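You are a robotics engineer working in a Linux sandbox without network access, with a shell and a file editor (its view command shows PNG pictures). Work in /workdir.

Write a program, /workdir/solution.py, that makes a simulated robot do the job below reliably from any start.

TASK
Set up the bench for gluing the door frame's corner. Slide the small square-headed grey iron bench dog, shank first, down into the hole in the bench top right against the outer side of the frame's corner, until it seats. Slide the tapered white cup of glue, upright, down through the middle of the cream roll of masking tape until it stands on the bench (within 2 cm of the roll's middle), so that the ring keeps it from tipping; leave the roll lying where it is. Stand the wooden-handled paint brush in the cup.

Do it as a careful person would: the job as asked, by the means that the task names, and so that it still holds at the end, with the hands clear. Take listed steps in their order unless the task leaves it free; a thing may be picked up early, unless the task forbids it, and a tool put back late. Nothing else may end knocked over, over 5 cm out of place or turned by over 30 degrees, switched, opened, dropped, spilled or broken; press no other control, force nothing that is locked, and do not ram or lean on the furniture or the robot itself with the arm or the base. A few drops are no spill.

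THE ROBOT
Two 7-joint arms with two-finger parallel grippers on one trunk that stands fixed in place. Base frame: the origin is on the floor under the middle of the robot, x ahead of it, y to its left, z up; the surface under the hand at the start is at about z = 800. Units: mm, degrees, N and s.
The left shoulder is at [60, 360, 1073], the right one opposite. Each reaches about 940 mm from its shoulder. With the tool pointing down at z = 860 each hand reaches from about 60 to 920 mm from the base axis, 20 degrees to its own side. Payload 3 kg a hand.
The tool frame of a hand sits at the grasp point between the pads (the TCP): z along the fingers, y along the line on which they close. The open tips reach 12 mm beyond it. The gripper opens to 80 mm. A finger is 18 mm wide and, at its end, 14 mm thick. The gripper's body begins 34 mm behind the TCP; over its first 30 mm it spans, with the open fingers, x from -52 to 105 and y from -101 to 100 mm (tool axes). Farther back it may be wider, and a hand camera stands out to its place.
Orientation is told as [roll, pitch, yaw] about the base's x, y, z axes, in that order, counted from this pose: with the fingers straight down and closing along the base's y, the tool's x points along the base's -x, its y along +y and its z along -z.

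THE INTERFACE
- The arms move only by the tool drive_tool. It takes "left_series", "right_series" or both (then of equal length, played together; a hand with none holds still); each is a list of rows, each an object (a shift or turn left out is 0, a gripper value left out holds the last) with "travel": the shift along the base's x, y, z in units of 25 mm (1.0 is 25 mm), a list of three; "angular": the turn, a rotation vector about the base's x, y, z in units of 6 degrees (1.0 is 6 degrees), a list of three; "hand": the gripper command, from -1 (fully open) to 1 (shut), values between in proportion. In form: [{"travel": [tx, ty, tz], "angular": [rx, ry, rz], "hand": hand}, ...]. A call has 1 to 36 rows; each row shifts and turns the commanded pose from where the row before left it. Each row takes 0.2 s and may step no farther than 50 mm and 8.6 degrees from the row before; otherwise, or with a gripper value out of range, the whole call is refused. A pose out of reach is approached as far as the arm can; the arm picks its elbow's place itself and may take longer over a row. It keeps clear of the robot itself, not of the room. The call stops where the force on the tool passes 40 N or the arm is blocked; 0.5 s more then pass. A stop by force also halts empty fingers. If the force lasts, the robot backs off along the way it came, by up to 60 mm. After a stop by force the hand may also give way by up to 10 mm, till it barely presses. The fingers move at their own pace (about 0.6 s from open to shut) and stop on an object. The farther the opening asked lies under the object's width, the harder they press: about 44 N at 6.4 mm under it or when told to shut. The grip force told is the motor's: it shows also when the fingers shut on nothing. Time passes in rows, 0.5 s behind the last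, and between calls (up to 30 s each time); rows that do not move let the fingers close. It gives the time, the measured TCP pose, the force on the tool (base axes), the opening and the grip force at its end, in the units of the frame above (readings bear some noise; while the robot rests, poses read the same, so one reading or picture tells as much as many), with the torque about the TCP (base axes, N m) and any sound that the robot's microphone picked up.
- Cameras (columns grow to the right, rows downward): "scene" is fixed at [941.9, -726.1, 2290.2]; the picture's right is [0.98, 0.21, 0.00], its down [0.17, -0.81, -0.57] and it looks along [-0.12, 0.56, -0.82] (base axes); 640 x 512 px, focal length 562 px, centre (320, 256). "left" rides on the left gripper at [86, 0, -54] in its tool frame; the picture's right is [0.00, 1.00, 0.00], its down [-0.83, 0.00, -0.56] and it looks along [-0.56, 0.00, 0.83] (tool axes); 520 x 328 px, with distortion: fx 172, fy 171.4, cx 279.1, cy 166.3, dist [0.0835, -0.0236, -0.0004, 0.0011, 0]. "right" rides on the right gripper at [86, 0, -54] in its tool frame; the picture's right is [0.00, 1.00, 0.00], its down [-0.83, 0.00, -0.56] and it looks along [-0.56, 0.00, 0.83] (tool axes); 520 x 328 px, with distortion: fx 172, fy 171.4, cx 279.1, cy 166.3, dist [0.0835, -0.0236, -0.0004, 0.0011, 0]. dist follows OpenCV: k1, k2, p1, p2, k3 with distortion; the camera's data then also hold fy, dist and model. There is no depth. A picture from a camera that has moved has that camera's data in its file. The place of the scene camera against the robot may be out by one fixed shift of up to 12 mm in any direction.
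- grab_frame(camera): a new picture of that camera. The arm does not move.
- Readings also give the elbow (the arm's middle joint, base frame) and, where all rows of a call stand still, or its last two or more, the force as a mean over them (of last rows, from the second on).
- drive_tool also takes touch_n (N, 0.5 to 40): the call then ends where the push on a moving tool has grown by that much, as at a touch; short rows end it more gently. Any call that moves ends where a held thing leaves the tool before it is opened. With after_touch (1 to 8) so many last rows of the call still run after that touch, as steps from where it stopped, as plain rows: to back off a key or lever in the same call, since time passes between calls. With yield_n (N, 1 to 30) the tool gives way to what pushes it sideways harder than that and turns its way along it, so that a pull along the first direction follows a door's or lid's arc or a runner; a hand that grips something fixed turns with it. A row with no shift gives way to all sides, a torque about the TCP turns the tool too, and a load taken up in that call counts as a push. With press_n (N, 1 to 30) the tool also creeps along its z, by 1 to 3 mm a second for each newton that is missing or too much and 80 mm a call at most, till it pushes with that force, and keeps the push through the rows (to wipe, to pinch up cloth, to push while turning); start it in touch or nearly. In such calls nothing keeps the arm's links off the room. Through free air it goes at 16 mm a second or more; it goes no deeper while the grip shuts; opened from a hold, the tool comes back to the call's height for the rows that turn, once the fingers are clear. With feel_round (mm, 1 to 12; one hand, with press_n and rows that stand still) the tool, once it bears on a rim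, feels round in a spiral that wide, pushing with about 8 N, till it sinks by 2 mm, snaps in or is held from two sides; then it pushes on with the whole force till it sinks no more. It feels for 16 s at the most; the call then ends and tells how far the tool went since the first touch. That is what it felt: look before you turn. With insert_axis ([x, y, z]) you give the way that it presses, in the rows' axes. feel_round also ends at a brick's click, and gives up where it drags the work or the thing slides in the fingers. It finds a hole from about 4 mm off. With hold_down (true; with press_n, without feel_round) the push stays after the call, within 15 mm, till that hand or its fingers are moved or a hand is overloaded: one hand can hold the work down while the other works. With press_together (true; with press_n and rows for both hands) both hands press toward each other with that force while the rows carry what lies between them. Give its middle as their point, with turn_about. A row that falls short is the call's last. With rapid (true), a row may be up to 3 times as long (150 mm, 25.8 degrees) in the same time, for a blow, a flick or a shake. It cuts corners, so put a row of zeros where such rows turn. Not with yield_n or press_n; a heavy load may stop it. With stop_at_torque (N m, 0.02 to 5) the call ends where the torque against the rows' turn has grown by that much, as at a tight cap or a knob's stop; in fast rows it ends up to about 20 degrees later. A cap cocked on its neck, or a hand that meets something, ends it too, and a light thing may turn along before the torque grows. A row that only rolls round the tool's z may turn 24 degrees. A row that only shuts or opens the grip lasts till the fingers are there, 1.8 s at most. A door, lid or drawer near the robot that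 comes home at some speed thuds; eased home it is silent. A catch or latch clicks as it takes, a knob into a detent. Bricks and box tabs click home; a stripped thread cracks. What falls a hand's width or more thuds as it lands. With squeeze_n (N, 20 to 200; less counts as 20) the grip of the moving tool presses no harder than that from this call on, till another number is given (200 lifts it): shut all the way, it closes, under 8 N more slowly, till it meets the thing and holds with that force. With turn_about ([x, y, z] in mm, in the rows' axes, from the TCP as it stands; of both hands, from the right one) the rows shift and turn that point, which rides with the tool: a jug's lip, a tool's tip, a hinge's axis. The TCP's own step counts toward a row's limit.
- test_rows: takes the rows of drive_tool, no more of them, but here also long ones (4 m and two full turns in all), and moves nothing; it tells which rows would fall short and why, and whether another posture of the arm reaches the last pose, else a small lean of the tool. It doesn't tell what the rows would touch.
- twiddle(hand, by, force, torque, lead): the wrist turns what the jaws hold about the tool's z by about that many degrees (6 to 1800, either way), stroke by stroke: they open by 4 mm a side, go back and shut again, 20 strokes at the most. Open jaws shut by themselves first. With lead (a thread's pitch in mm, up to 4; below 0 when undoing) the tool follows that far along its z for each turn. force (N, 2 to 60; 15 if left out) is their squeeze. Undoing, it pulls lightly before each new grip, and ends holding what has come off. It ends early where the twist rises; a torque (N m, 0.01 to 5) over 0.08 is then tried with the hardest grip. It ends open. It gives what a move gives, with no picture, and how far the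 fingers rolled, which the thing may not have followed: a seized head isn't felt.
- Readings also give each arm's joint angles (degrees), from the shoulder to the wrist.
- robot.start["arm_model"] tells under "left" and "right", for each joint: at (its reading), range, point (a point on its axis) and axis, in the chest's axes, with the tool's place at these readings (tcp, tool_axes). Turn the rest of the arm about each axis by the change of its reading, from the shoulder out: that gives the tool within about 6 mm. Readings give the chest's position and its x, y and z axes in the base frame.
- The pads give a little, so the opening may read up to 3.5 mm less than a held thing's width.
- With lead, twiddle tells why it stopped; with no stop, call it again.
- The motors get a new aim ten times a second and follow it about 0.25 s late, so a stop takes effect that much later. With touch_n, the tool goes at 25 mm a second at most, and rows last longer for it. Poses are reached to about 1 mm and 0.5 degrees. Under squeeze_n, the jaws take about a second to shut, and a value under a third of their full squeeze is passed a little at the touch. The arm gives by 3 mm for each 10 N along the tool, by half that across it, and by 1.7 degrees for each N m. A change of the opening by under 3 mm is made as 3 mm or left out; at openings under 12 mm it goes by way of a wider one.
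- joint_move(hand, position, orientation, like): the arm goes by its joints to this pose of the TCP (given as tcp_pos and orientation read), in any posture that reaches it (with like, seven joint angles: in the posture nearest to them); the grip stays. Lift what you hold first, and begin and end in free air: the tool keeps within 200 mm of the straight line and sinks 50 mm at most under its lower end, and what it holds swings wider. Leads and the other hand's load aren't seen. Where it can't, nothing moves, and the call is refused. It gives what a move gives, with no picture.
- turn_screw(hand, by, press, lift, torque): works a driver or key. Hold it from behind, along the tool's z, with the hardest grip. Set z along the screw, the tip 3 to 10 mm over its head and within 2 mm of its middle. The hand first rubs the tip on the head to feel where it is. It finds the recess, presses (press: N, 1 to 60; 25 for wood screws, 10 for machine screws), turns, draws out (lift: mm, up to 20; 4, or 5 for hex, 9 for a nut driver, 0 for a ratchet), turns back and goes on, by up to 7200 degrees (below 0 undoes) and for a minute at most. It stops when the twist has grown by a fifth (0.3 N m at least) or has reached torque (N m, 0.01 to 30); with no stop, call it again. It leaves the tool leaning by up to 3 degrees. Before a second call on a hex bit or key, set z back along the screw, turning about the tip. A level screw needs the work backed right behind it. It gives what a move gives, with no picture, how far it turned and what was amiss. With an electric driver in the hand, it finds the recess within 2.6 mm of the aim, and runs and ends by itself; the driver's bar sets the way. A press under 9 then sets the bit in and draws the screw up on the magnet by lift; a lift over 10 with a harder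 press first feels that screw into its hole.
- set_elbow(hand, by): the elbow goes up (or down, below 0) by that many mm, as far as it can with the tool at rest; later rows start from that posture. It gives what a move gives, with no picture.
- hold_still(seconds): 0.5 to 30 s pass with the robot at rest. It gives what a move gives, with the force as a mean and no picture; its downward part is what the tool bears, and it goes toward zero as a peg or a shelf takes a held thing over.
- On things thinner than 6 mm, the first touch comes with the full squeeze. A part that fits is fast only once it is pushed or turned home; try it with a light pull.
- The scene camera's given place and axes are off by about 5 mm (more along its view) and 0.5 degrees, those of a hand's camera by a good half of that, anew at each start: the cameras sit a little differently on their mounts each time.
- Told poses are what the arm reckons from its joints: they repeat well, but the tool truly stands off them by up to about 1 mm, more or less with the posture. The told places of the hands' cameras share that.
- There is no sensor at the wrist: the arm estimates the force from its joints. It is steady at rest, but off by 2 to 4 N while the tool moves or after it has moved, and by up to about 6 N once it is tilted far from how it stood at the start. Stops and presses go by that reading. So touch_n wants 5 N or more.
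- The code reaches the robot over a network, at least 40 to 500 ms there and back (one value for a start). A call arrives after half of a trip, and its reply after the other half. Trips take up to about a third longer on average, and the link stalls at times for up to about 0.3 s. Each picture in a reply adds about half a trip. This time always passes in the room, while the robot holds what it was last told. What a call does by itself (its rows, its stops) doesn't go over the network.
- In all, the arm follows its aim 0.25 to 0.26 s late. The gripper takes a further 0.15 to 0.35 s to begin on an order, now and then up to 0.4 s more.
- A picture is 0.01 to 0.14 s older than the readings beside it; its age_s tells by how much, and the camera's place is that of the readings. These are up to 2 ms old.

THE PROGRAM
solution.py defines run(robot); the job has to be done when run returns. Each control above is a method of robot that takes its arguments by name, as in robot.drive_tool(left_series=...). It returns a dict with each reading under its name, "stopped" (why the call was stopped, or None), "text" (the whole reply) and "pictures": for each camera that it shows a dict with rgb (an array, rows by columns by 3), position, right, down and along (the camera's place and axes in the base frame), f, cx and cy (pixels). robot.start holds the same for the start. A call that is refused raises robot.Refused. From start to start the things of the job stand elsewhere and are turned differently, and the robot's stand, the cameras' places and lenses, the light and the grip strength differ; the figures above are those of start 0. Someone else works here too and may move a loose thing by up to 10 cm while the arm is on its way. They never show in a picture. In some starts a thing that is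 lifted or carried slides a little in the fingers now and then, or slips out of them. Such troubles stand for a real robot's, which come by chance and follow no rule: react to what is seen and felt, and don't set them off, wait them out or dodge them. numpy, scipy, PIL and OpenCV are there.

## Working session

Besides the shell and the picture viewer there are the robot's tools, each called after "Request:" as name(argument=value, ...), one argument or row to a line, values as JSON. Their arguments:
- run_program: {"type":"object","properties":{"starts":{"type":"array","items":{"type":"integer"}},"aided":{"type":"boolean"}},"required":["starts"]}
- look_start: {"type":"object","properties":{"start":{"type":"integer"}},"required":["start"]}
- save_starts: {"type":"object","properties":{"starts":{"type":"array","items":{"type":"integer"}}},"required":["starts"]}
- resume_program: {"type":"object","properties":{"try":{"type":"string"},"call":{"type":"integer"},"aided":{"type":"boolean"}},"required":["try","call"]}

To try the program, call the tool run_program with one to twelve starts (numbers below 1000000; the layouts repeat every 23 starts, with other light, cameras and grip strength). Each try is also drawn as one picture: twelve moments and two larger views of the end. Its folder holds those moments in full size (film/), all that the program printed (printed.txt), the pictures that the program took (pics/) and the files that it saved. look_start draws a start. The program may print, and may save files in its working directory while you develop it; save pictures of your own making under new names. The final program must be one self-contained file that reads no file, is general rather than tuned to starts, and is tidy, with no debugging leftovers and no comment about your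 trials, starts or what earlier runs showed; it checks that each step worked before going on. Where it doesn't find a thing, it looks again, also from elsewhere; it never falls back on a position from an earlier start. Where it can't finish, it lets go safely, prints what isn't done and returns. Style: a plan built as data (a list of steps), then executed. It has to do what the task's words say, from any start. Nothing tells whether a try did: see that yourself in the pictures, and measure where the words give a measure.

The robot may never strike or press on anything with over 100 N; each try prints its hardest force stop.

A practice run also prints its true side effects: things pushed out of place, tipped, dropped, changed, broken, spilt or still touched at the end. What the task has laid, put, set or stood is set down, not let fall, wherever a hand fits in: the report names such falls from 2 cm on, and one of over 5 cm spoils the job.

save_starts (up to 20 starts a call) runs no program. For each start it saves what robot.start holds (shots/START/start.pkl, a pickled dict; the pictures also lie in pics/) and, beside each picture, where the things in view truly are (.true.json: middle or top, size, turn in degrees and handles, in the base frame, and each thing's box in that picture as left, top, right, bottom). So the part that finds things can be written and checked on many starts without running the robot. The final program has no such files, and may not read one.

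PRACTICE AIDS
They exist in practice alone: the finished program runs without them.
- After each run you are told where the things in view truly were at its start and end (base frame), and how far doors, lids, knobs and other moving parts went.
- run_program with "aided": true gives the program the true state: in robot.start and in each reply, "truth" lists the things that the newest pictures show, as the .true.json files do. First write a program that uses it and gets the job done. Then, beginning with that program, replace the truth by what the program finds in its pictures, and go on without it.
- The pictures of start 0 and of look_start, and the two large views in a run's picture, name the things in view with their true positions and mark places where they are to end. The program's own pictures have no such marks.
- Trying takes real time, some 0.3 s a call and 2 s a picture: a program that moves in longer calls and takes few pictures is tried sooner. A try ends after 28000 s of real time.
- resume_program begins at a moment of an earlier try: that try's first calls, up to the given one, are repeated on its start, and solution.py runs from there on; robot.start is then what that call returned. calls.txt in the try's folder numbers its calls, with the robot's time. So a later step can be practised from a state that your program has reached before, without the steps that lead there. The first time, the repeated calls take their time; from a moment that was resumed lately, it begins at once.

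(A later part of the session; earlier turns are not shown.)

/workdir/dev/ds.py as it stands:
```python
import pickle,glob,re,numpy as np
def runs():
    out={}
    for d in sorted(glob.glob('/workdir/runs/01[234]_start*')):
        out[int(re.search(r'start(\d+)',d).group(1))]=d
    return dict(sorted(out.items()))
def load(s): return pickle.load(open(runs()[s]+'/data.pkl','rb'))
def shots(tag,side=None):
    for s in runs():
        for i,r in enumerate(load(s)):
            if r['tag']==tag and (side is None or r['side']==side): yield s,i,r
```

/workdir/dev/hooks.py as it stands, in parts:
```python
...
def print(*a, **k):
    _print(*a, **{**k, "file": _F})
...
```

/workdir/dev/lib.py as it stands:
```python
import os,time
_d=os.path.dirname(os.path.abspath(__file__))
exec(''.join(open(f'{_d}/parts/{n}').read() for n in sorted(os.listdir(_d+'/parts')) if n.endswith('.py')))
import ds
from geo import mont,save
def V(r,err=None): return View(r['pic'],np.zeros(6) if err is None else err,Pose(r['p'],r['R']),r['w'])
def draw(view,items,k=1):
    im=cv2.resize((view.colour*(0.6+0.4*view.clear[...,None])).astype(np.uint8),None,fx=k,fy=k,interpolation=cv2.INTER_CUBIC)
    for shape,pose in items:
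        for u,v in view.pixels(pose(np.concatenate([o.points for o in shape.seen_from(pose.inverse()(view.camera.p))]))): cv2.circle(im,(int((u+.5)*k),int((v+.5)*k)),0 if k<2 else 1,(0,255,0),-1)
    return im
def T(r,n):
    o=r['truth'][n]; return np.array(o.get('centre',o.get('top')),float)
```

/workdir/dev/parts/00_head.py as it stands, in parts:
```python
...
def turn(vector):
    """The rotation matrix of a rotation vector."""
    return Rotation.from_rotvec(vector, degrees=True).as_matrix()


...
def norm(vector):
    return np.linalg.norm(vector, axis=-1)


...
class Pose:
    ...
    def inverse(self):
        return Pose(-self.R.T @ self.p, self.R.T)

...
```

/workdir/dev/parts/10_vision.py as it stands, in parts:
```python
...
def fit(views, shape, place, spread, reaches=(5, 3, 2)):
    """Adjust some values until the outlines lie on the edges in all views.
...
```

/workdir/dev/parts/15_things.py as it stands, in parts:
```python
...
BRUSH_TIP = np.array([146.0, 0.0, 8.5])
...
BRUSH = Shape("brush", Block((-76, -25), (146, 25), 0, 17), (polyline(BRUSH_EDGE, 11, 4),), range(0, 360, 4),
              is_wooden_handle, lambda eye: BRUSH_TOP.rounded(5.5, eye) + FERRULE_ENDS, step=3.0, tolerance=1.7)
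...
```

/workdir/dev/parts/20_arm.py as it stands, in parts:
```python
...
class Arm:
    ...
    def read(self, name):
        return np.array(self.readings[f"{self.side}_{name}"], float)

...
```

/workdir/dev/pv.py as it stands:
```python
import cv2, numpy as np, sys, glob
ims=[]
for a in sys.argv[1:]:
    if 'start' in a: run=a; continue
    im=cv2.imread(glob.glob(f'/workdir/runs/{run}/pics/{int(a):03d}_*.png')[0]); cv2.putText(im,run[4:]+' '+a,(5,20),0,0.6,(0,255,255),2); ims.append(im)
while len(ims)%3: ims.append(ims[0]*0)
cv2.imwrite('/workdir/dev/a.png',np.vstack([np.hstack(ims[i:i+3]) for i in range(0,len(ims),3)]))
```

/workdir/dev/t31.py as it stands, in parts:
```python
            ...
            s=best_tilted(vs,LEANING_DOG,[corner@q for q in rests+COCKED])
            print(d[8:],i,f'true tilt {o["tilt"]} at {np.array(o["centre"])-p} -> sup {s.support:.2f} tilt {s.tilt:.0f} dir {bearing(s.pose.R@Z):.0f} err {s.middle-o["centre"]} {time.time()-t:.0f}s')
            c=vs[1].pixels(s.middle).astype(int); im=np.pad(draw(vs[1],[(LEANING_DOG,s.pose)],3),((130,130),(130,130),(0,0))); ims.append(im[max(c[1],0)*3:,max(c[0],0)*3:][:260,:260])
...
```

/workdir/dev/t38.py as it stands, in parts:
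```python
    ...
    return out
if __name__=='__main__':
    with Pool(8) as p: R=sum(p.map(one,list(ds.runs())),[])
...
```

```bash
cd /workdir; ls runs/050_start121/pics | head -80 | xargs; grep -n "grab_frame" runs/050_start121/calls.txt | wc -l; python3 - <<'EOF'
import sys; sys.path.insert(0,'dev')
import os; os.chdir('dev')
import ds
for s in ds.runs():
    t=ds.load(s)[-1]['truth']; print(s%23, t['masking tape']['centre'][:2], end='; ')
EOF
```

```text
000_left.json 000_left.png 000_right.json 000_right.png 000_scene.json 000_scene.png 005_right.json 005_right.png 011_right.json 011_right.png 017_right.json 017_right.png 023_right.json 023_right.png 033_left.json 033_left.png 039_left.json 039_left.png 045_left.json 045_left.png 051_left.json 051_left.png 055_left.json 055_left.png 058_left.json 058_left.png 068_right.json 068_right.png 072_right.json 072_right.png 076_right.json 076_right.png 080_right.json 080_right.png 087_right.json 087_right.png 104_right.json 104_right.png 110_right.json 110_right.png 119_left.json 119_left.png 123_left.json 123_left.png 128_left.json 128_left.png 132_left.json 132_left.png 139_left.json 139_left.png 143_left.json 143_left.png 148_left.json 148_left.png 160_left.json 160_left.png 163_left.json 163_left.png 168_left.json 168_left.png 172_left.json 172_left.png 178_left.json 178_left.png 183_left.json 183_left.png 194_left.json 194_left.png 197_left.json 197_left.png 202_left.json 202_left.png 206_left.json 206_left.png 210_left.json 210_left.png 214_left.json 214_left.png 219_left.json 219_left.png
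45
1 [882.0, 209.0]; 2 [690.0, 305.0]; 3 [774.0, 391.0]; 4 [661.0, 336.0]; 5 [662.0, 223.0]; 6 [959.0, 262.0]; 7 [756.0, 193.0]; 8 [829.0, 325.0]; 9 [843.0, 448.0]; 10 [878.0, 499.0]; 11 [797.0, 220.0]; 12 [759.0, 388.0]; 13 [641.0, 475.0]; 14 [856.0, 393.0]; 15 [809.0, 423.0]; 16 [693.0, 303.0]; 17 [728.0, 313.0]; 18 [881.0, 262.0]; 19 [670.0, 224.0]; 20 [745.0, 277.0]; 21 [803.0, 204.0]; 22 [677.0, 393.0]; 0 [777.0, 303.0]; 
```

View /workdir/runs/050_start121/film.png

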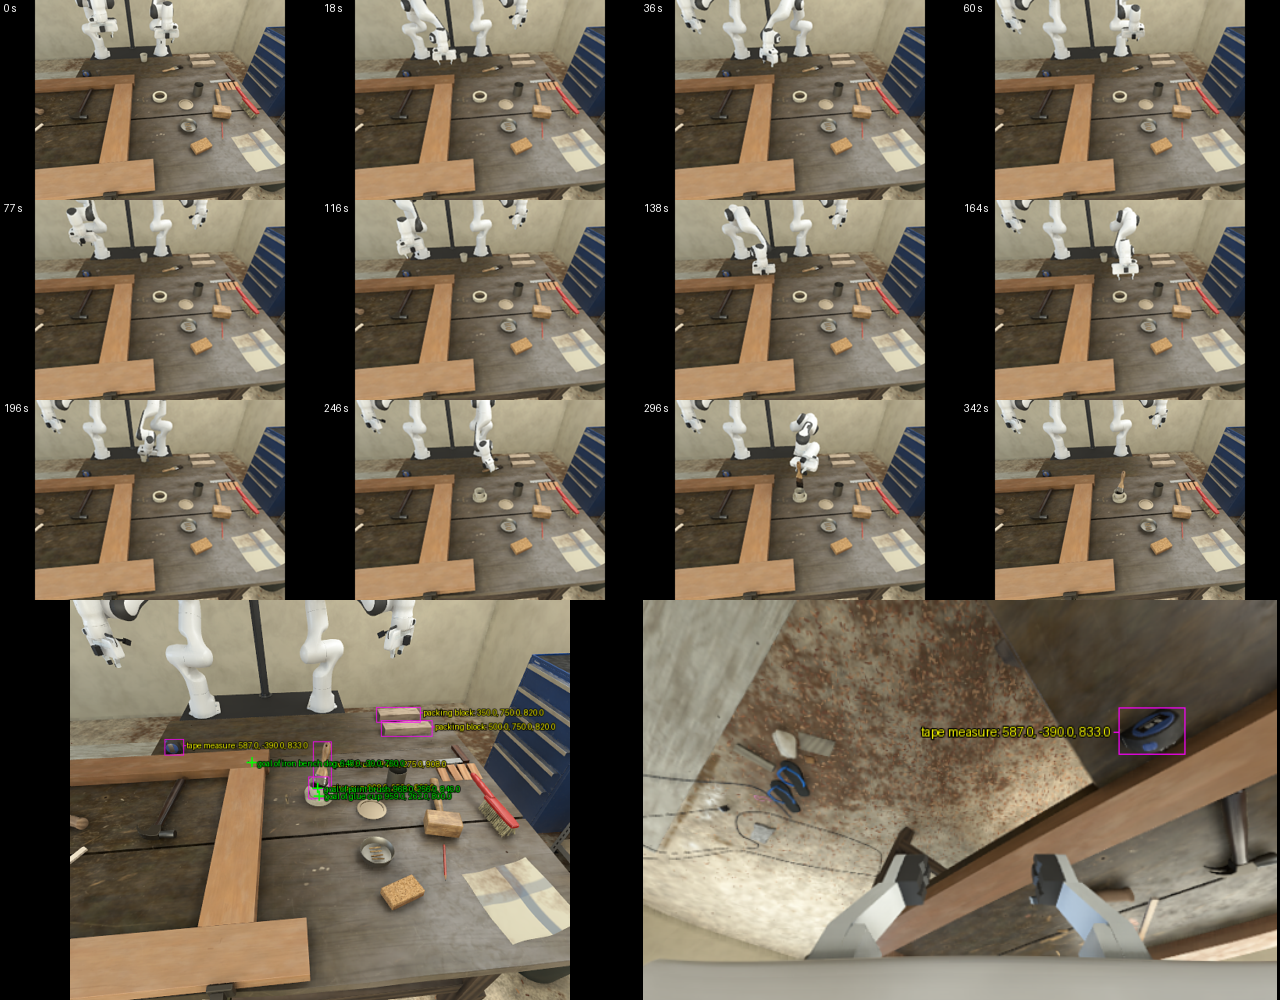

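```bash
cd /workdir/dev; python3 - <<'EOF'
import pickle,glob,numpy as np
D=pickle.load(open('../runs/048_start0/data.pkl','rb'))
for i in range(36,56):
    t=D[i]['truth']; print(i,D[i]['tag'][-40:],round(D[i]['t']),D[i]['p'].round(),[ (t[n]['centre'],t[n]['tilt'],t[n]['yaw']) for n in ('glue cup','paint brush')], t.get('masking tape',{}).get('centre'))
EOF
python3 pv.py 050_start121 104 110 163 194 197 202 206 210 219; sed -n '176,222p' ../runs/050_start121/calls.txt | cut -c1-150
```

```text
36 checks_out/cup_stands/look_at 320 [757. 248. 974.] [([777.0, 303.0, 838.0], 0, 172.0), ([561.0, 278.0, 808.0], 0, 163.0)] [777.0, 303.0, 812.0]
37 checks_out/cup_stands/look_at 324 [758. 358. 974.] [([777.0, 303.0, 838.0], 0, 172.0), ([561.0, 278.0, 808.0], 0, 163.0)] [777.0, 303.0, 812.0]
38 find_brush/confirm/look_at 331 [523. 249. 988.] [([777.0, 303.0, 838.0], 0, 172.0), ([561.0, 278.0, 808.0], 0, 163.0)] [777.0, 303.0, 812.0]
39 find_brush/confirm/look_at 335 [536. 331. 987.] [([777.0, 303.0, 838.0], 0, 172.0), ([561.0, 278.0, 808.0], 0, 163.0)] [777.0, 303.0, 812.0]
40 carry_out/stand_brush/pick_up 346 [598. 266. 885.] [([777.0, 303.0, 838.0], 0, 172.0), ([561.0, 278.0, 808.0], 0, 163.0)] [777.0, 303.0, 812.0]
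41 carry_out/stand_brush/pick_up 353 [599. 265. 815.] [([777.0, 303.0, 838.0], 0, 172.0), ([561.0, 278.0, 808.0], 0, 163.0)] [777.0, 303.0, 812.0]
42 run/carry_out/stand_brush 364 [ 774.  308. 1050.] [([777.0, 303.0, 838.0], 0, 172.0), ([784.0, 296.0, 1015.0], 95, -49.0)] [777.0, 303.0, 812.0]
43 d_brush/lay_against_rim/sees_all_at_rest 382 [739. 346. 946.] [([784.0, 298.0, 838.0], 0, 175.0), ([762.0, 319.0, 908.0], 111, -44.0)] [781.0, 299.0, 812.0]
44 d_brush/lay_against_rim/sees_all_at_rest 384 [739. 346. 946.] [([783.0, 299.0, 839.0], 3, 175.0), ([757.0, 324.0, 907.0], 115, -44.0)] [781.0, 299.0, 812.0]
45 d_brush/lay_against_rim/sees_all_at_rest 386 [739. 346. 946.] [([784.0, 299.0, 839.0], 3, 174.0), ([757.0, 324.0, 907.0], 115, -43.0)] [781.0, 299.0, 812.0]
46 d_brush/lay_against_rim/sees_all_at_rest 396 [740. 347. 946.] [([786.0, 297.0, 838.0], 0, 174.0), ([763.0, 320.0, 907.0], 112, -44.0)] [781.0, 299.0, 812.0]
47 d_brush/lay_against_rim/sees_all_at_rest 398 [740. 347. 946.] [([786.0, 297.0, 838.0], 0, 174.0), ([763.0, 320.0, 907.0], 112, -44.0)] [781.0, 299.0, 812.0]
48 d_brush/lay_against_rim/sees_all_at_rest 400 [740. 347. 946.] [([786.0, 297.0, 838.0], 0, 174.0), ([763.0, 320.0, 907.0], 112, -44.0)] [781.0, 299.0, 812.0]
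49 checks_out/brush_stands/look_at 413 [ 647.  213. 1090.] [([786.0, 297.0, 838.0], 0, 174.0), ([763.0, 320.0, 907.0], 112, -44.0)] [781.0, 299.0, 812.0]
50 checks_out/brush_stands/look_at 417 [ 648.  393. 1090.] [([786.0, 297.0, 838.0], 0, 174.0), ([763.0, 320.0, 907.0], 112, -44.0)] [781.0, 299.0, 812.0]
51 checks_out/brush_stands/look_at 428 [ 601.  184. 1076.] [([786.0, 297.0, 838.0], 0, 174.0), ([763.0, 320.0, 907.0], 112, -44.0)] [781.0, 299.0, 812.0]
52 checks_out/brush_stands/look_at 435 [ 601.  423. 1076.] [([786.0, 297.0, 838.0], 0, 174.0), ([763.0, 320.0, 907.0], 112, -44.0)] [781.0, 299.0, 812.0]
53 checks_out/brush_stands/sees_all_at_rest 440 [ 601.  423. 1076.] [([786.0, 297.0, 838.0], 0, 174.0), ([763.0, 320.0, 907.0], 112, -44.0)] [781.0, 299.0, 812.0]
54 checks_out/brush_stands/sees_all_at_rest 442 [ 601.  423. 1076.] [([786.0, 297.0, 838.0], 0, 174.0), ([763.0, 320.0, 907.0], 112, -44.0)] [781.0, 299.0, 812.0]
55 checks_out/brush_stands/sees_all_at_rest 444 [ 601.  423. 1076.] [([786.0, 297.0, 838.0], 0, 174.0), ([763.0, 320.0, 907.0], 112, -44.0)] [781.0, 299.0, 812.0]
176 279.3 s drive_tool
177 280.1 s drive_tool
178 281.2 s hold_still
179 281.3 s grab_frame
180 282.2 s drive_tool
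181 285.6 s drive_tool
182 286.7 s hold_still
183 286.8 s grab_frame
184 288.5 s drive_tool
185 295.9 s drive_tool
186 296.9 s hold_still
187 297.0 s grab_frame
188 298.8 s drive_tool
189 304.8 s drive_tool
190 307.9 s drive_tool
191 309.2 s drive_tool
192 310.4 s drive_tool
193 314.2 s drive_tool
194 315.3 s hold_still
195 315.4 s grab_frame
196 316.6 s hold_still
197 316.7 s grab_frame
198 317.8 s hold_still
199 317.9 s grab_frame
200 319.7 s drive_tool
201 321.5 s drive_tool
202 322.9 s drive_tool
203 327.1 s joint_move
204 328.7 s drive_tool
205 329.8 s hold_still
206 329.9 s grab_frame
207 331.9 s drive_tool
208 333.0 s hold_still
209 333.1 s grab_frame
210 334.9 s hold_still
211 335.0 s grab_frame
212 336.1 s hold_still
213 336.2 s grab_frame
214 337.3 s hold_still
215 337.4 s grab_frame
216 338.8 s drive_tool
217 340.7 s joint_move
218 341.7 s drive_tool
```

View /workdir/dev/a.png

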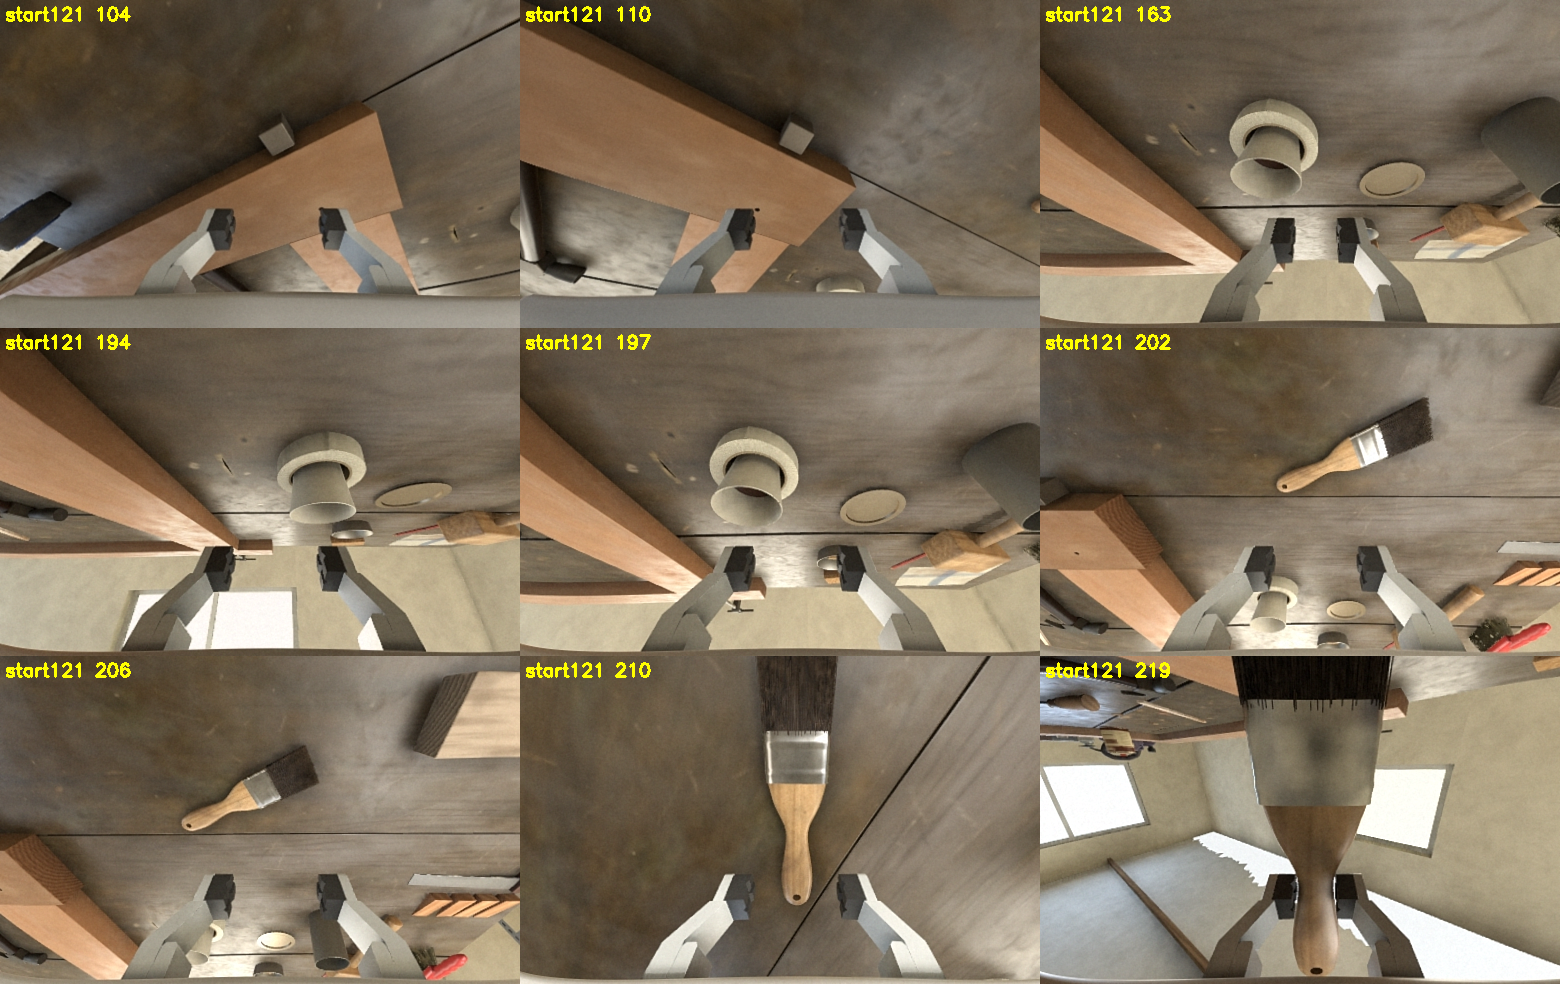

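```bash
cd /workdir; python3 - <<'EOF'
import glob,re,pickle,numpy as np
for d in sorted(glob.glob('runs/03[0-8]_*')+glob.glob('runs/04[2-9]_*')):
    try: L=open(d+'/log.txt').read().split('\n')
    except: continue
    for i,l in enumerate(L):
        if 'regarded' in l and re.search(r'tilt (\d+)',l) and 60<int(re.search(r'tilt (\d+)',l)[1])<120:
            f=lambda s:re.search(r'held err (.*tilt \d+)',s)[1] if 'held err' in s else s[:30]
            n=int(l.split('#')[1]); D=pickle.load(open(d+'/data.pkl','rb'))
            c0=np.array(D[n]['truth']['glue cup']['centre'][:2]); c1=np.array(D[min(n+1,len(D)-1)]['truth']['glue cup']['centre'][:2])
            g=[x for x in L[:i] if ' plan ' in x][-1].split()[4]
            print(d[5:],'g'+g,f'#{n}','|',f(L[i-1]),'|',f(l),'|',f(L[i+1]),'| cup moved',round(float(np.linalg.norm(c1-c0))), 'ROCK' if any('rest False' in x for x in L[i:i+4]) else '')
EOF
```

```text
038_start27 g2 #71 | [0.1 0.1 0.9] tilt 90 | [-0.1 -0.1  1.1] tilt 90 | [-0.3 -0.4  1.1] tilt 90 | cup moved 1 
038_start28 g0 #48 | [ 0.1  0.6 -0.8] tilt 91 | [-0.5 -0.2 -0. ] tilt 91 | [-0.6 -0.2  0.1] tilt 91 | cup moved 4 
038_start31 g0 #64 | [ 0.3  0.1 -0.7] tilt 90 | [-0.3 -0.  -0.3] tilt 90 | [-1.  -0.  -0.4] tilt 90 | cup moved 1 
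038_start46 g0 #77 | [-0.1 -0.5  0.6] tilt 90 | [-0.1 -1.1 -0. ] tilt 90 | [ 1.9 -2.9 -2.7] tilt 87 | cup moved 1 
047_start1 g2 #31 | [ 0.2 -0.6  2.3] tilt 91 | [ 0.3 -0.   1.6] tilt 91 | [-0.5 -0.5  2.1] tilt 91 | cup moved 1 
047_start11 g0 #42 | [-4.   0.  -1.4] tilt 93 | [ 1.  -1.1 -0.2] tilt 93 | [ 1.2 -1.3 -0.1] tilt 90 | cup moved 1 
047_start2 g0 #48 | [-0.4  0.1  0.3] tilt 90 | [-0.4  0.1 -0.1] tilt 90 | [-0.1  0.4  0.8] tilt 93 | cup moved 3 
047_start3 g0 #38 | [0.4 0.5 0.1] tilt 90 | [0.4 1.  1. ] tilt 90 | [-0.   0.3  1.1] tilt 90 | cup moved 0 
047_start5 g0 #38 | [ 0.4 -0.6 -0.7] tilt 91 | [ 0.3 -0.3 -0.3] tilt 91 | [ 0.4 -1.9 -0.4] tilt 86 | cup moved 4 
047_start7 g0 #37 | [ 0.7  0.  -0.9] tilt 90 | [ 0.8  0.1 -0. ] tilt 90 | [1.  0.3 0.4] tilt 91 | cup moved 1 
048_start0 g0 #42 | [-5.   6.9 -4.8] tilt 95 | [-0.2  1.9 -1.1] tilt 95 | [-1.1  2.3 -2.1] tilt 96 | cup moved 9 ROCK
048_start12 g0 #39 | [-0.1 -0.6 -1.1] tilt 91 | [-0.3 -0.9 -0.4] tilt 90 | [-0.9 -1.1 -0.6] tilt 91 | cup moved 1 
048_start13 g0 #32 | [-1.4  1.2 -1.9] tilt 90 | [-1.3  1.8 -0.6] tilt 90 | [-1.6  1.3 -1.1] tilt 91 | cup moved 2 
048_start16 g0 #31 | [-1.7  2.1 -0.7] tilt 93 | [-0.4 -1.5 -0. ] tilt 93 | [ 0.2 -0.7  0.2] tilt 91 | cup moved 2 
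048_start17 g0 #39 | [-0.7 -0.2 -1. ] tilt 90 | [-0.9  0.2  0.4] tilt 90 | [-1.1  0.1 -0. ] tilt 92 | cup moved 3 
048_start19 g0 #39 | [-0.2  0.9 -0.7] tilt 90 | [0.5 0.4 0. ] tilt 90 | [ 1.  -0.3 -0.2] tilt 91 | cup moved 1 
048_start20 g0 #50 | [-0.1  0.2  0.4] tilt 90 | [0.3 0.3 0.1] tilt 90 | [ 0.2 -0.8 -0. ] tilt 89 | cup moved 3 
048_start21 g0 #31 | [ 0.   0.3 -0.7] tilt 90 | [-0.3 -0.2 -0.3] tilt 90 | [-0.6 -0.1  0.1] tilt 89 | cup moved 0 
048_start4 g0 #46 | [-0.8  0.5  0. ] tilt 90 | [-0.6  0.7  0.4] tilt 90 | [-0.6 -0.2 -0.2] tilt 89 | cup moved 2 
048_start9 g2 #49 | [ 0.8 -1.3  0.4] tilt 90 | [ 1.1 -0.3 -0.5] tilt 90 | [ 0.7 -0.8 -0.5] tilt 89 | cup moved 0 
049_start10 g0 #49 | [-4.1  2.6 -1.7] tilt 94 | [-2.3  1.3 -1.9] tilt 94 | [-1.3  0.7 -1.7] tilt 95 | cup moved 9 
049_start11 g0 #61 | [-0.7 -1.   0.5] tilt 90 | [ 0.5 -1.5  0.2] tilt 90 | [ 1.2 -1.   0.3] tilt 91 | cup moved 2 
049_start13 g0 #43 | [-0.4  0.8 -1.7] tilt 90 | [-0.9  1.  -0.6] tilt 90 | [-1.7  1.2 -1.2] tilt 92 | cup moved 3 
049_start14 g0 #43 | [1.3 0.4 0.1] tilt 90 | [ 0.3 -0.4  0.6] tilt 89 | [ 0.4 -1.1  0.5] tilt 91 | cup moved 3 
049_start15 g2 #43 | [0.1 0.4 1.4] tilt 90 | [2.9 5.9 2.4] tilt 90 | [4.1 6.5 1.7] tilt 85 | cup moved 5 
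049_start18 g0 #43 | [-2.6  4.2 -2.2] tilt 94 | [-0.6  2.8 -0.4] tilt 94 | [-0.2  2.5 -0.5] tilt 90 | cup moved 3 
049_start5 g0 #43 | [ 0.  -0.1  0.9] tilt 90 | [ 1.2 -0.8 -0.3] tilt 90 | [ 0.6 -0.8  0.2] tilt 91 | cup moved 1 
049_start6 g0 #50 | [ 0.3  0.9 -0.5] tilt 90 | [ 1.5  0.6 -0.3] tilt 90 | [ 4.2 -1.8 -1.3] tilt 88 | cup moved 0 
```

```bash
cd /workdir/dev; cat > t39.py <<'EOF'
from lib import *
import glob,re,pickle
np.set_printoptions(precision=1,suppress=True,linewidth=200)
def cases():
    out=[]
    for d in sorted(glob.glob('../runs/0[23][0-9]_*')+glob.glob('../runs/04[2-9]_*')+glob.glob('../runs/05[1-9]_*')):
        try: L=open(d+'/log.txt').read().split('\n')
        except: continue
        D=None
        for i,l in enumerate(L):
            m=re.search(r'tilt (\d+) #(\d+)',l)
            if 'regarded' in l and m and 60<int(m[1])<120:
                D=D or pickle.load(open(d+'/data.pkl','rb')); r=D[int(m[2])]; p=D[int(m[2])-1]
                if 'things' not in r or 'pick_up' not in p['tag']: continue
                _,bp,bR=p['things']['brush']; tool=Pose(bp,bR).inverse()@Pose(p['p'],p['R'])
                out.append((d[8:],r,tool))
    return out
if __name__=='__main__':
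    C=cases(); pickle.dump([(n,r,(t.p,t.R)) for n,r,t in C],open('held.pkl','wb')); print(len(C))
    ims=[]
    for n,r,tool in C:
        view=V(r,r['err']); t=r['truth']['paint brush']
        def place(values): return view.tool @ Pose(values[:3], turn(swivel * Y + values[3:])) @ tool.inverse()
        fits=[]
        for swivel in (0, -4, 4, -8, 8, -13, 13):
            values, support = fit([view], BRUSH, place, np.array([3, 1, 2, 1, 3, 1]), (12, 6, 3))
            fits.append((support - abs(swivel + values[4]) / 200, swivel+values[4], values, place(values)))
        s,sw,values,pose=max(fits,key=lambda f:f[0])
        tilt=np.degrees(np.arccos(pose.R[2,2])); tip=pose(BRUSH_TIP)
        print(n,'true tilt',t['tilt'],f'fit tilt {tilt:.1f} sw {sw:.1f} s {s:.2f}',values[:3],'err',pose([39,0,8.5])-t['centre'],[f'{f[1]:.0f}:{f[0]:.2f}' for f in fits])
        if n in ('048_start0','049_start10','049_start15','049_start18','047_start11','049_start11'):
            im=draw(view,[(BRUSH,pose)],1); cv2.putText(im,n,(5,20),0,0.6,(255,255,0),2); ims.append(im)
    cv2.imwrite('a.png',np.vstack([np.hstack(ims[i:i+3]) for i in (0,3)])[...,::-1])
EOF
python3 t39.py
```

```text
45
023_start10 true tilt 90 fit tilt 87.7 sw 2.0 s 0.72 [-0.9 -0.5  1.6] err [-0.5 -0.3 -0.6] ['2:0.70', '1:0.71', '2:0.72', '3:0.66', '6:0.65', '-4:0.45', '6:0.65']
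026_start53 true tilt 90 fit tilt 90.0 sw 0.0 s 0.76 [ 0.1 -0.3 -0.8] err [-0.4  0.7  0.2] ['1:0.69', '1:0.71', '1:0.72', '0:0.76', '2:0.67', '0:0.76', '6:0.67']
026_start55 true tilt 96 fit tilt 96.3 sw 6.5 s 0.57 [ 4.3 -0.6  4.4] err [-0.5  0.1  0.5] ['3:0.49', '3:0.49', '6:0.57', '2:0.46', '3:0.44', '-6:0.24', '16:0.19']
026_start59 true tilt 90 fit tilt 89.0 sw 1.0 s 0.83 [-0.1  0.1  2. ] err [ 0.9 -0.5  0.3] ['1:0.77', '1:0.77', '1:0.83', '-2:0.53', '1:0.81', '0:0.73', '13:0.34']
027_start0 true tilt 84 fit tilt 80.9 sw 8.9 s 0.59 [-1.6  0.8 -1.9] err [ 1.  -1.6 -0.8] ['9:0.59', '-3:0.27', '9:0.58', '1:0.40', '9:0.57', '-12:0.06', '10:0.55']
029_start54 true tilt 90 fit tilt 89.0 sw 1.0 s 0.71 [ 0.4 -1.6  1.7] err [-0.6 -1.1  0.2] ['1:0.71', '1:0.69', '1:0.68', '0:0.68', '1:0.67', '0:0.68', '11:0.31']
029_start58 true tilt 90 fit tilt 88.1 sw 2.0 s 0.70 [-0.6  0.6  1.2] err [-0.1 -0.1 -0.2] ['2:0.69', '1:0.69', '2:0.70', '1:0.69', '2:0.70', '-1:0.65', '3:0.70']
029_start64 true tilt 90 fit tilt 89.4 sw 0.6 s 0.77 [ 0.3 -1.4  1.4] err [ 0.3 -1.  -0.2] ['1:0.77', '1:0.77', '1:0.77', '-2:0.60', '1:0.77', '-0:0.74', '6:0.43']
029_start65 true tilt 90 fit tilt 87.8 sw 2.2 s 0.82 [-1.   1.1  1.1] err [ 0.7 -0.6 -0.7] ['2:0.82', '2:0.81', '2:0.81', '2:0.81', '7:0.65', '2:0.81', '7:0.62']
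029_start66 true tilt 90 fit tilt 91.4 sw 1.3 s 0.46 [ 1.8 -0.6 -2.1] err [-0.1  0.5  4. ] ['1:0.46', '-2:0.38', '5:0.41', '-3:0.40', '5:0.38', '-8:0.31', '12:-0.01']
029_start67 true tilt 90 fit tilt 90.2 sw -0.3 s 0.71 [-2.4 -0.3 -1. ] err [-0.5 -0.1 -0.2] ['1:0.69', '0:0.71', '5:0.63', '-0:0.71', '5:0.61', '-1:0.68', '7:0.60']
029_start68 true tilt 90 fit tilt 91.9 sw 1.8 s 0.41 [ 0.7 -0.3  0.8] err [-1.6  1.7  0.3] ['1:0.39', '-2:0.41', '2:0.41', '-3:0.41', '4:0.25', '-5:0.40', '11:0.08']
029_start69 true tilt 90 fit tilt 90.0 sw 0.4 s 0.74 [-0.5 -0.6  0.5] err [-0.8  0.  -0.7] ['5:0.63', '1:0.72', '5:0.61', '0:0.74', '6:0.61', '-8:0.35', '6:0.58']
029_start70 true tilt 93 fit tilt 91.8 sw -1.7 s 0.75 [-1.9 -0.3  2.4] err [ 1.1 -1.3 -0. ] ['-2:0.75', '-2:0.75', '3:0.64', '-2:0.75', '7:0.47', '-2:0.75', '8:0.46']
029_start71 true tilt 90 fit tilt 86.4 sw 3.3 s 0.74 [ 1.3 -0.7  2.7] err [-0.5 -0.1 -0.3] ['3:0.73', '2:0.72', '3:0.74', '-0:0.67', '5:0.63', '-8:0.32', '11:0.03']
029_start72 true tilt 90 fit tilt 88.6 sw 1.6 s 0.73 [0.1 0.8 1.8] err [1.1 0.5 0.1] ['2:0.73', '1:0.72', '2:0.73', '-2:0.57', '2:0.73', '-7:0.42', '7:0.63']
029_start73 true tilt 91 fit tilt 89.7 sw 0.5 s 0.77 [ 1.1  0.  -0.2] err [-0.6 -0.2  0.4] ['1:0.77', '1:0.77', '2:0.75', '1:0.77', '2:0.75', '-0:0.76', '11:0.37']
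038_start27 true tilt 90 fit tilt 87.9 sw -2.0 s 0.38 [ 0.9  0.5 -1.1] err [-2.3 -0.9  1.5] ['-0:0.36', '-2:0.38', '2:0.34', '-3:0.38', '4:0.28', '-9:0.26', '14:-0.03']
038_start28 true tilt 91 fit tilt 89.4 sw 1.0 s 0.72 [-1.1 -1.3  0.6] err [-0.5 -0.1 -0. ] ['1:0.72', '1:0.69', '1:0.72', '-2:0.61', '6:0.61', '-2:0.61', '6:0.57']
038_start31 true tilt 90 fit tilt 88.9 sw 1.0 s 0.74 [-0.6 -0.6  0.8] err [ 0.  -0.4 -0.4] ['1:0.74', '1:0.71', '1:0.74', '0:0.71', '1:0.74', '-0:0.70', '6:0.61']
038_start46 true tilt 90 fit tilt 88.8 sw 1.2 s 0.80 [-0.1 -0.5  1.6] err [-0.  -1.2 -0. ] ['1:0.78', '1:0.78', '1:0.80', '0:0.77', '2:0.79', '-0:0.79', '13:0.29']
047_start1 true tilt 91 fit tilt 87.4 sw -2.4 s 0.43 [-0.4 -0.5 -0. ] err [-1.5 -0.9  0.7] ['-2:0.43', '-4:0.39', '1:0.36', '-5:0.40', '2:0.35', '-8:0.36', '14:0.10']
047_start11 true tilt 93 fit tilt 91.5 sw -1.8 s 0.76 [-1.5  2.1  2.4] err [ 1.2 -1.3 -0.3] ['-2:0.76', '-2:0.75', '3:0.65', '-2:0.73', '10:0.39', '-3:0.73', '12:0.23']
047_start2 true tilt 90 fit tilt 87.9 sw 2.3 s 0.79 [-1.2  0.3  1.3] err [-0.4  0.1 -0.1] ['2:0.78', '1:0.75', '2:0.79', '1:0.74', '3:0.79', '0:0.77', '9:0.44']
047_start3 true tilt 90 fit tilt 88.0 sw 1.6 s 0.72 [-0.7  0.4  1.1] err [0.5 0.5 0.9] ['1:0.71', '1:0.71', '2:0.72', '1:0.71', '2:0.72', '-7:0.37', '6:0.67']
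047_start5 true tilt 91 fit tilt 86.3 sw 3.4 s 0.79 [-0.5  0.8  2.5] err [ 0.6 -1.  -0.3] ['3:0.76', '2:0.75', '3:0.74', '0:0.76', '3:0.79', '-5:0.48', '9:0.58']
047_start7 true tilt 90 fit tilt 87.9 sw 2.1 s 0.70 [-1.   1.3  1.6] err [ 0.7 -0.5 -0.1] ['2:0.67', '1:0.69', '2:0.70', '0:0.68', '2:0.69', '-8:0.35', '10:0.46']
048_start0 true tilt 95 fit tilt 90.2 sw -0.2 s 0.67 [-4.5  0.6  5.4] err [-0.6  2.2 -1. ] ['-1:0.66', '-3:0.62', '-0:0.67', '-7:0.60', '3:0.41', '-8:0.58', '9:0.38']
048_start12 true tilt 90 fit tilt 90.0 sw 0.3 s 0.73 [-0.5  0.6  0.7] err [-0.4 -0.7 -0.3] ['1:0.72', '0:0.71', '1:0.72', '0:0.73', '6:0.65', '-0:0.71', '8:0.47']
048_start13 true tilt 90 fit tilt 89.4 sw 0.6 s 0.72 [-1.2 -0.7  0.1] err [-1.2  1.7 -0.6] ['1:0.72', '1:0.72', '2:0.72', '1:0.72', '6:0.59', '0:0.71', '6:0.62']
048_start16 true tilt 93 fit tilt 91.6 sw -1.8 s 0.79 [-1.9 -0.4  1.5] err [-0.3 -1.5 -0. ] ['-2:0.79', '-2:0.79', '2:0.65', '-2:0.78', '3:0.65', '-3:0.76', '8:0.48']
048_start17 true tilt 90 fit tilt 88.4 sw 1.5 s 0.75 [-0.3  0.1  1. ] err [-0.9  0.3  0.4] ['1:0.75', '1:0.74', '2:0.75', '0:0.70', '2:0.72', '-7:0.42', '8:0.58']
048_start19 true tilt 90 fit tilt 88.6 sw 1.2 s 0.83 [-0.2  1.2  1.6] err [0.5 0.3 0. ] ['1:0.77', '0:0.77', '1:0.78', '0:0.77', '1:0.83', '-0:0.68', '2:0.69']
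048_start20 true tilt 90 fit tilt 89.8 sw 0.5 s 0.79 [-0.4 -0.3  0.5] err [-0.   0.8  0.2] ['1:0.78', '1:0.79', '1:0.78', '0:0.77', '2:0.78', '-0:0.76', '6:0.65']
048_start21 true tilt 90 fit tilt 90.8 sw -0.5 s 0.83 [-0.2 -1.  -0.5] err [-0.2 -0.1 -0.3] ['1:0.81', '1:0.81', '2:0.79', '0:0.82', '2:0.81', '-0:0.83', '7:0.60']
048_start4 true tilt 90 fit tilt 88.7 sw 1.5 s 0.73 [-0.2 -0.7  1.4] err [-0.5  0.4  0.4] ['1:0.72', '1:0.71', '1:0.72', '0:0.71', '1:0.73', '-8:0.37', '6:0.66']
048_start9 true tilt 90 fit tilt 94.1 sw 4.3 s 0.54 [1.5 0.  2.4] err [2.9 4.5 0.3] ['1:0.50', '-2:0.37', '1:0.48', '-3:0.37', '4:0.54', '-4:0.39', '9:0.24']
049_start10 true tilt 94 fit tilt 88.0 sw 2.2 s 0.70 [-1.3  0.7  3.3] err [-2.5  1.4 -1.8] ['-2:0.69', '-2:0.67', '2:0.70', '-3:0.67', '3:0.70', '-3:0.67', '3:0.68']
049_start11 true tilt 90 fit tilt 90.2 sw -0.2 s 0.74 [0.6 1.2 0.5] err [ 0.2 -1.1  0.3] ['1:0.72', '1:0.72', '1:0.72', '0:0.73', '2:0.72', '-0:0.74', '12:0.42']
049_start13 true tilt 90 fit tilt 89.2 sw 0.8 s 0.74 [-0.6 -1.5 -0.3] err [-1.   1.4 -0.6] ['1:0.66', '1:0.69', '1:0.69', '1:0.74', '5:0.58', '-7:0.37', '6:0.59']
049_start14 true tilt 89 fit tilt 89.4 sw 0.3 s 0.79 [1.2 0.2 0.7] err [-0.1 -0.   0.7] ['1:0.78', '1:0.71', '2:0.75', '-1:0.66', '3:0.71', '0:0.79', '12:0.45']
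049_start15 true tilt 90 fit tilt 95.2 sw 4.9 s 0.43 [1.2 0.9 3.2] err [2.8 5.9 2.4] ['1:0.40', '-2:0.37', '5:0.43', '-4:0.36', '8:0.20', '-6:0.37', '9:0.20']
049_start18 true tilt 94 fit tilt 93.0 sw -2.8 s 0.70 [-1.   0.7  0.3] err [-0.6  2.6 -0.5] ['-3:0.70', '-4:0.68', '3:0.67', '-4:0.65', '3:0.65', '-3:0.68', '8:0.44']
049_start5 true tilt 90 fit tilt 88.6 sw 1.4 s 0.84 [0.1 0.3 2. ] err [ 1.2 -0.9 -0.4] ['1:0.81', '1:0.83', '1:0.81', '0:0.83', '1:0.84', '-0:0.82', '10:0.42']
049_start6 true tilt 90 fit tilt 88.8 sw 1.3 s 0.75 [-0.9  1.6  1.7] err [ 1.3  0.9 -0.3] ['1:0.72', '1:0.75', '2:0.72', '1:0.72', '6:0.65', '-13:0.39', '7:0.66']
```

View /workdir/dev/a.png

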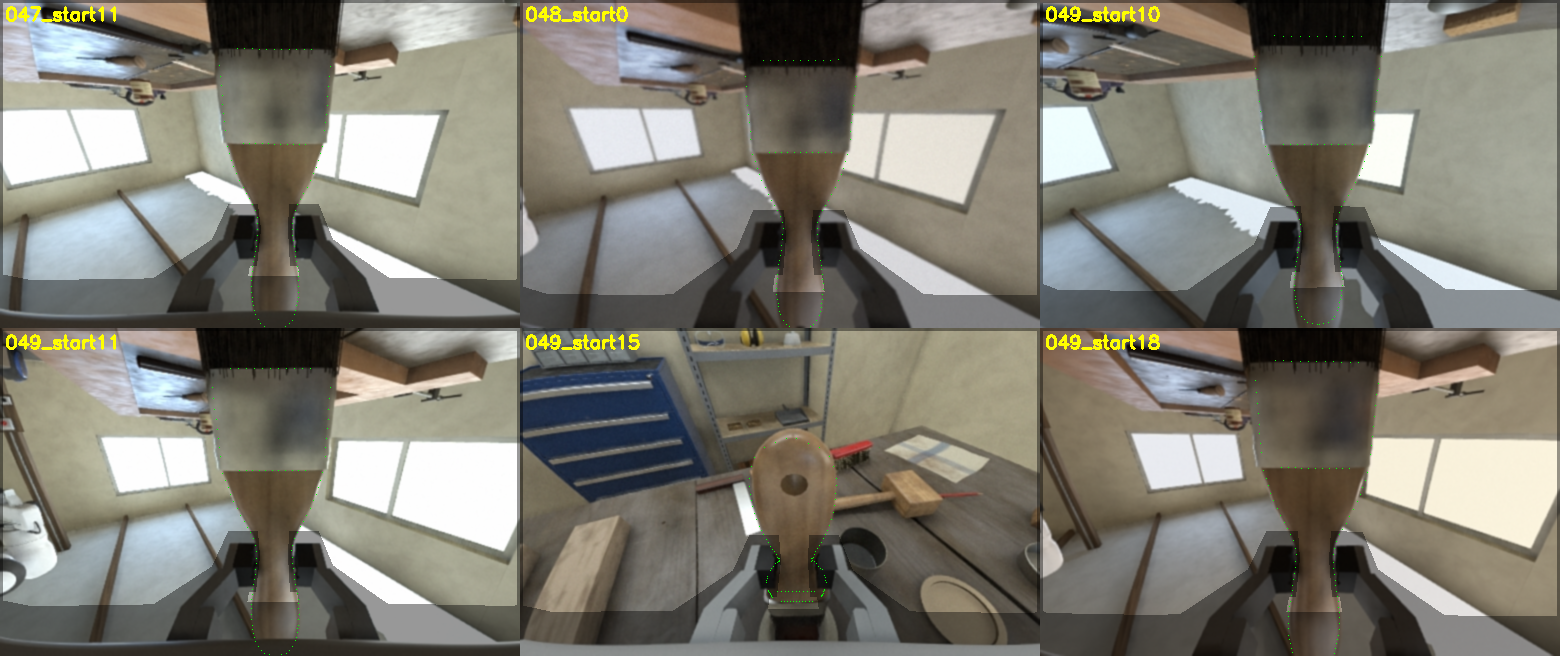

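```bash
cd /workdir/dev; cat > t40.py <<'EOF'
from lib import *
import pickle,sys
np.set_printoptions(precision=0,suppress=True,linewidth=250)
C=[(n,V(r,r['err']),Pose(*t),r['truth']['paint brush']) for n,r,t in pickle.load(open('held.pkl','rb'))]
def true_tip(view,tool,t):
    nominal=view.tool@tool.inverse(); side=nominal.R@Y
    axis=min((turn(a*side)@nominal.R for a in np.arange(-25,25,0.1)),key=lambda R:abs(np.degrees(np.arccos(R[2,2]))-t['tilt']))@X
    return np.array(t['centre'])+107*axis,nominal
TT=[true_tip(v,tool,t) for n,v,tool,t in C]
def trial(spread,reaches=(12,6,3),pen=200,least=0.4,shape=BRUSH,starts=(0,-4,4,-8,8,-13,13)):
    errs=[]
    for (n,view,tool,t),(tip,nominal) in zip(C,TT):
        def place(values): return view.tool @ Pose(values[:3], turn(swivel * Y + values[3:])) @ tool.inverse()
        fits=[]
        for swivel in starts:
            values, support = fit([view], shape, place, np.array(spread), reaches)
            fits.append((support - abs(swivel + values[4]) / pen, place(values)))
        s,pose=max(fits,key=lambda f:f[0])
        if s<least: pose=nominal
        d=nominal.R@Z*np.sign((nominal.R@Z)@(view.tool.R@Z))
        errs.append((pose(BRUSH_TIP)-tip)@d)
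    e=np.array(errs); return f'mean {e.mean():.1f} rms {np.sqrt((e**2).mean()):.1f} max {np.abs(e).max():.0f} ',e
if __name__=='__main__':
    print('nominal',*trial([3,1,2,1,3,1],least=2))
    for sp in ([3,1,2,1,3,1],[1.5,1,0.7,1,3,1],[1,1,0.3,1,3,1],[0.5,1,0.3,1,3,1],[0.3,0.5,0.15,0.5,3,0.5],[1,1,0.15,1,3,1]):
        for pen in (200,80):
            print(sp,pen,*trial(sp,pen=pen))
EOF
python3 t40.py
```

```text
nominal mean -1.8 rms 6.1 max 21  [ -1.   0. -21.  -0.  20.  -0.   0.   0.   1.   2.  -0.  -0.  -0.  -8.  -1.  -1.  -0.  -0.  -2.  -0.   0.  -2.  -8.   0.  -1.  -2.   0. -18.   1.  -2.  -8.  -1.  -1.  -0.   1.  -1.  -1. -12.   1.  -1.   1.   0. -12.   0.  -0.]
[3, 1, 2, 1, 3, 1] 200 mean -1.7 rms 5.1 max 16  [ -5.  -1.   1.  -1.  -4.  -1.  -4.  -0.  -4.   3.   0.   5.  -1.  -1.  -7.  -3.  -2.  -0.  -3.  -2.  -1.  -8.  -1.  -4.  -4.  -8.  -3. -11.   1.  -3.  -1.  -3.  -3.  -1.   2.  -3.  13. -14.   1.  -3.   1.  16.  -4.  -1.  -1.]
[3, 1, 2, 1, 3, 1] 80 mean -2.0 rms 4.5 max 14  [ -5.  -1.   1.  -1.  -4.  -1.  -4.  -0.  -4.   3.   0.   5.  -1.  -1.  -7.  -3.  -2.  -0.  -3.  -2.  -1.  -8.  -1.  -4.  -4.  -8.  -3. -11.   1.  -3.  -1.  -3.  -3.  -1.   2.  -3.  13. -14.   1.  -3.   1.   0.  -4.  -1.  -1.]
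[1.5, 1, 0.7, 1, 3, 1] 200 mean -1.6 rms 3.2 max 11  [ -3.  -2. -11.   0.  -6.  -0.  -2.   0.  -2.   1.  -1.  -2.  -0.   1.  -4.  -1.  -2.  -3.  -3.  -1.   0. -10.   1.  -2.  -3.  -5.  -2.   4.   1.  -3.   0.  -3.  -1.  -1.   0.  -1.  -2.  -1.   1.  -3.   0.   5.  -4.   1.  -0.]
[1.5, 1, 0.7, 1, 3, 1] 80 mean -1.7 rms 3.6 max 12  [ -3.  -2. -11.   0.  -6.  -0.  -2.   0.  -2.   1.  -1.  -2.  -0.   1.  -4.  -1.  -2.  -0.  -3.  -1.   0. -10.   1.  -2.  -3.  -5.  -2.   4.   1.  -3.   0.  -3.  -1.  -1.   0.  -1.  -2. -12.   1.  -3.   0.   5.  -4.   1.  -0.]
[1, 1, 0.3, 1, 3, 1] 200 mean -1.6 rms 4.0 max 21  [ -3.  -2. -21.   1.  -7.   0.  -1.   1.  -3.   1.  -1.  -1.  -0.   2.  -3.  -1.  -2.  -2.  -3.  -0.   0.  -9.   1.  -2.  -3.  -4.  -2.   5.   1.  -3.   1.  -3.  -1.  -0.   1.  -1.  -1.  -1.   1.  -3.   1.   0.  -4.   1.  -0.]
[1, 1, 0.3, 1, 3, 1] 80 mean -1.7 rms 4.4 max 21  [ -3.  -2. -21.   1.  -7.   0.  -1.   1.  -3.   1.  -1.  -1.  -0.   2.  -3.  -1.  -2.  -0.  -3.  -0.   0.  -9.   1.  -2.  -3.  -4.  -2.   5.   1.  -3.   1.  -3.  -1.  -0.   1.  -1.  -1. -11.   1.  -3.   1.   0.  -4.   1.  -0.]
[0.5, 1, 0.3, 1, 3, 1] 200 mean -2.4 rms 6.7 max 36  [ -2.  -2. -21.   1.  -7.   0.  -1.   1.  -2.   1.  -1.  -1.  -0.   2.  -3.  -1.  -3.  -4.  -2.  -1.   0.  -8.   1.  -2.  -3.  -4.  -2. -36.   1.  -3.   1.  -2.  -1.  -1.   1.  -1.   1.  -1.   1.  -3.   1.   1.  -4.   1.  -0.]
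[0.5, 1, 0.3, 1, 3, 1] 80 mean -2.0 rms 4.9 max 21  [ -2.  -2. -21.   1.  -7.   0.  -1.   1.  -2.   1.  -1.  -1.  -0.   2.  -3.  -1.  -3.  -0.  -2.  -1.   0.  -2.   1.  -2.  -3.  -4.  -2. -18.   1.  -3.   1.  -2.  -1.  -1.   1.  -1.   1. -12.   1.  -3.   1.   1.  -4.   1.  -0.]
[0.3, 0.5, 0.15, 0.5, 3, 0.5] 200 mean -1.5 rms 4.4 max 21  [ -2.  -2. -21.   1.   6.  -1.  -1.   1.  -2.   1. -12.  -0.  -0.   5.  -3.  -1.  -3.  -0.  -2.  -1.   0.  -8.   1.  -2.  -3.  -4.  -2.  -7.   1.  -3.   4.  -2.  -2.  -0.   1.  -1.   1.  -0.   0.  -3.   1.   1.  -3.   1.   0.]
[0.3, 0.5, 0.15, 0.5, 3, 0.5] 80 mean -1.6 rms 5.8 max 21  [ -2.  -2. -21.   1.  20.  -1.  -1.   1.  -2.   1.  -8.  -0.  -0.   5.  -3.  -1.  -3.  -0.  -2.  -1.   0.  -8.   1.  -2.  -3.  -4.  -2. -18.   1.  -3. -10.  -2.  -2.  -0.   1.  -1.   1.  -0.   0.  -3.   1.   1.  -3.   1.   0.]
[1, 1, 0.15, 1, 3, 1] 200 mean -1.6 rms 4.1 max 21  [ -3.  -2. -21.   1.  -7.   0.  -1.   1.  -2.   1.  -1.  -1.  -0.   2.  -3.  -1.  -3.  -2.  -3.  -1.   0.  -9.   1.  -2.  -3.  -4.  -2.   5.   1.  -3.   1.  -2.  -1.  -0.   0.  -1.  -1.  -1.   1.  -3.   1.  -0.  -4.   1.  -0.]
[1, 1, 0.15, 1, 3, 1] 80 mean -1.6 rms 4.1 max 21  [ -3.  -2. -21.   1.  -7.   0.  -1.   1.  -2.   1.  -1.  -1.  -0.   2.  -3.  -1.  -3.  -2.  -3.  -1.   0.  -9.   1.  -2.  -3.  -4.  -2.   5.   1.  -3.   1.  -2.  -1.  -0.   0.  -1.  -1.  -1.   1.  -3.   1.  -0.  -4.   1.  -0.]
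```

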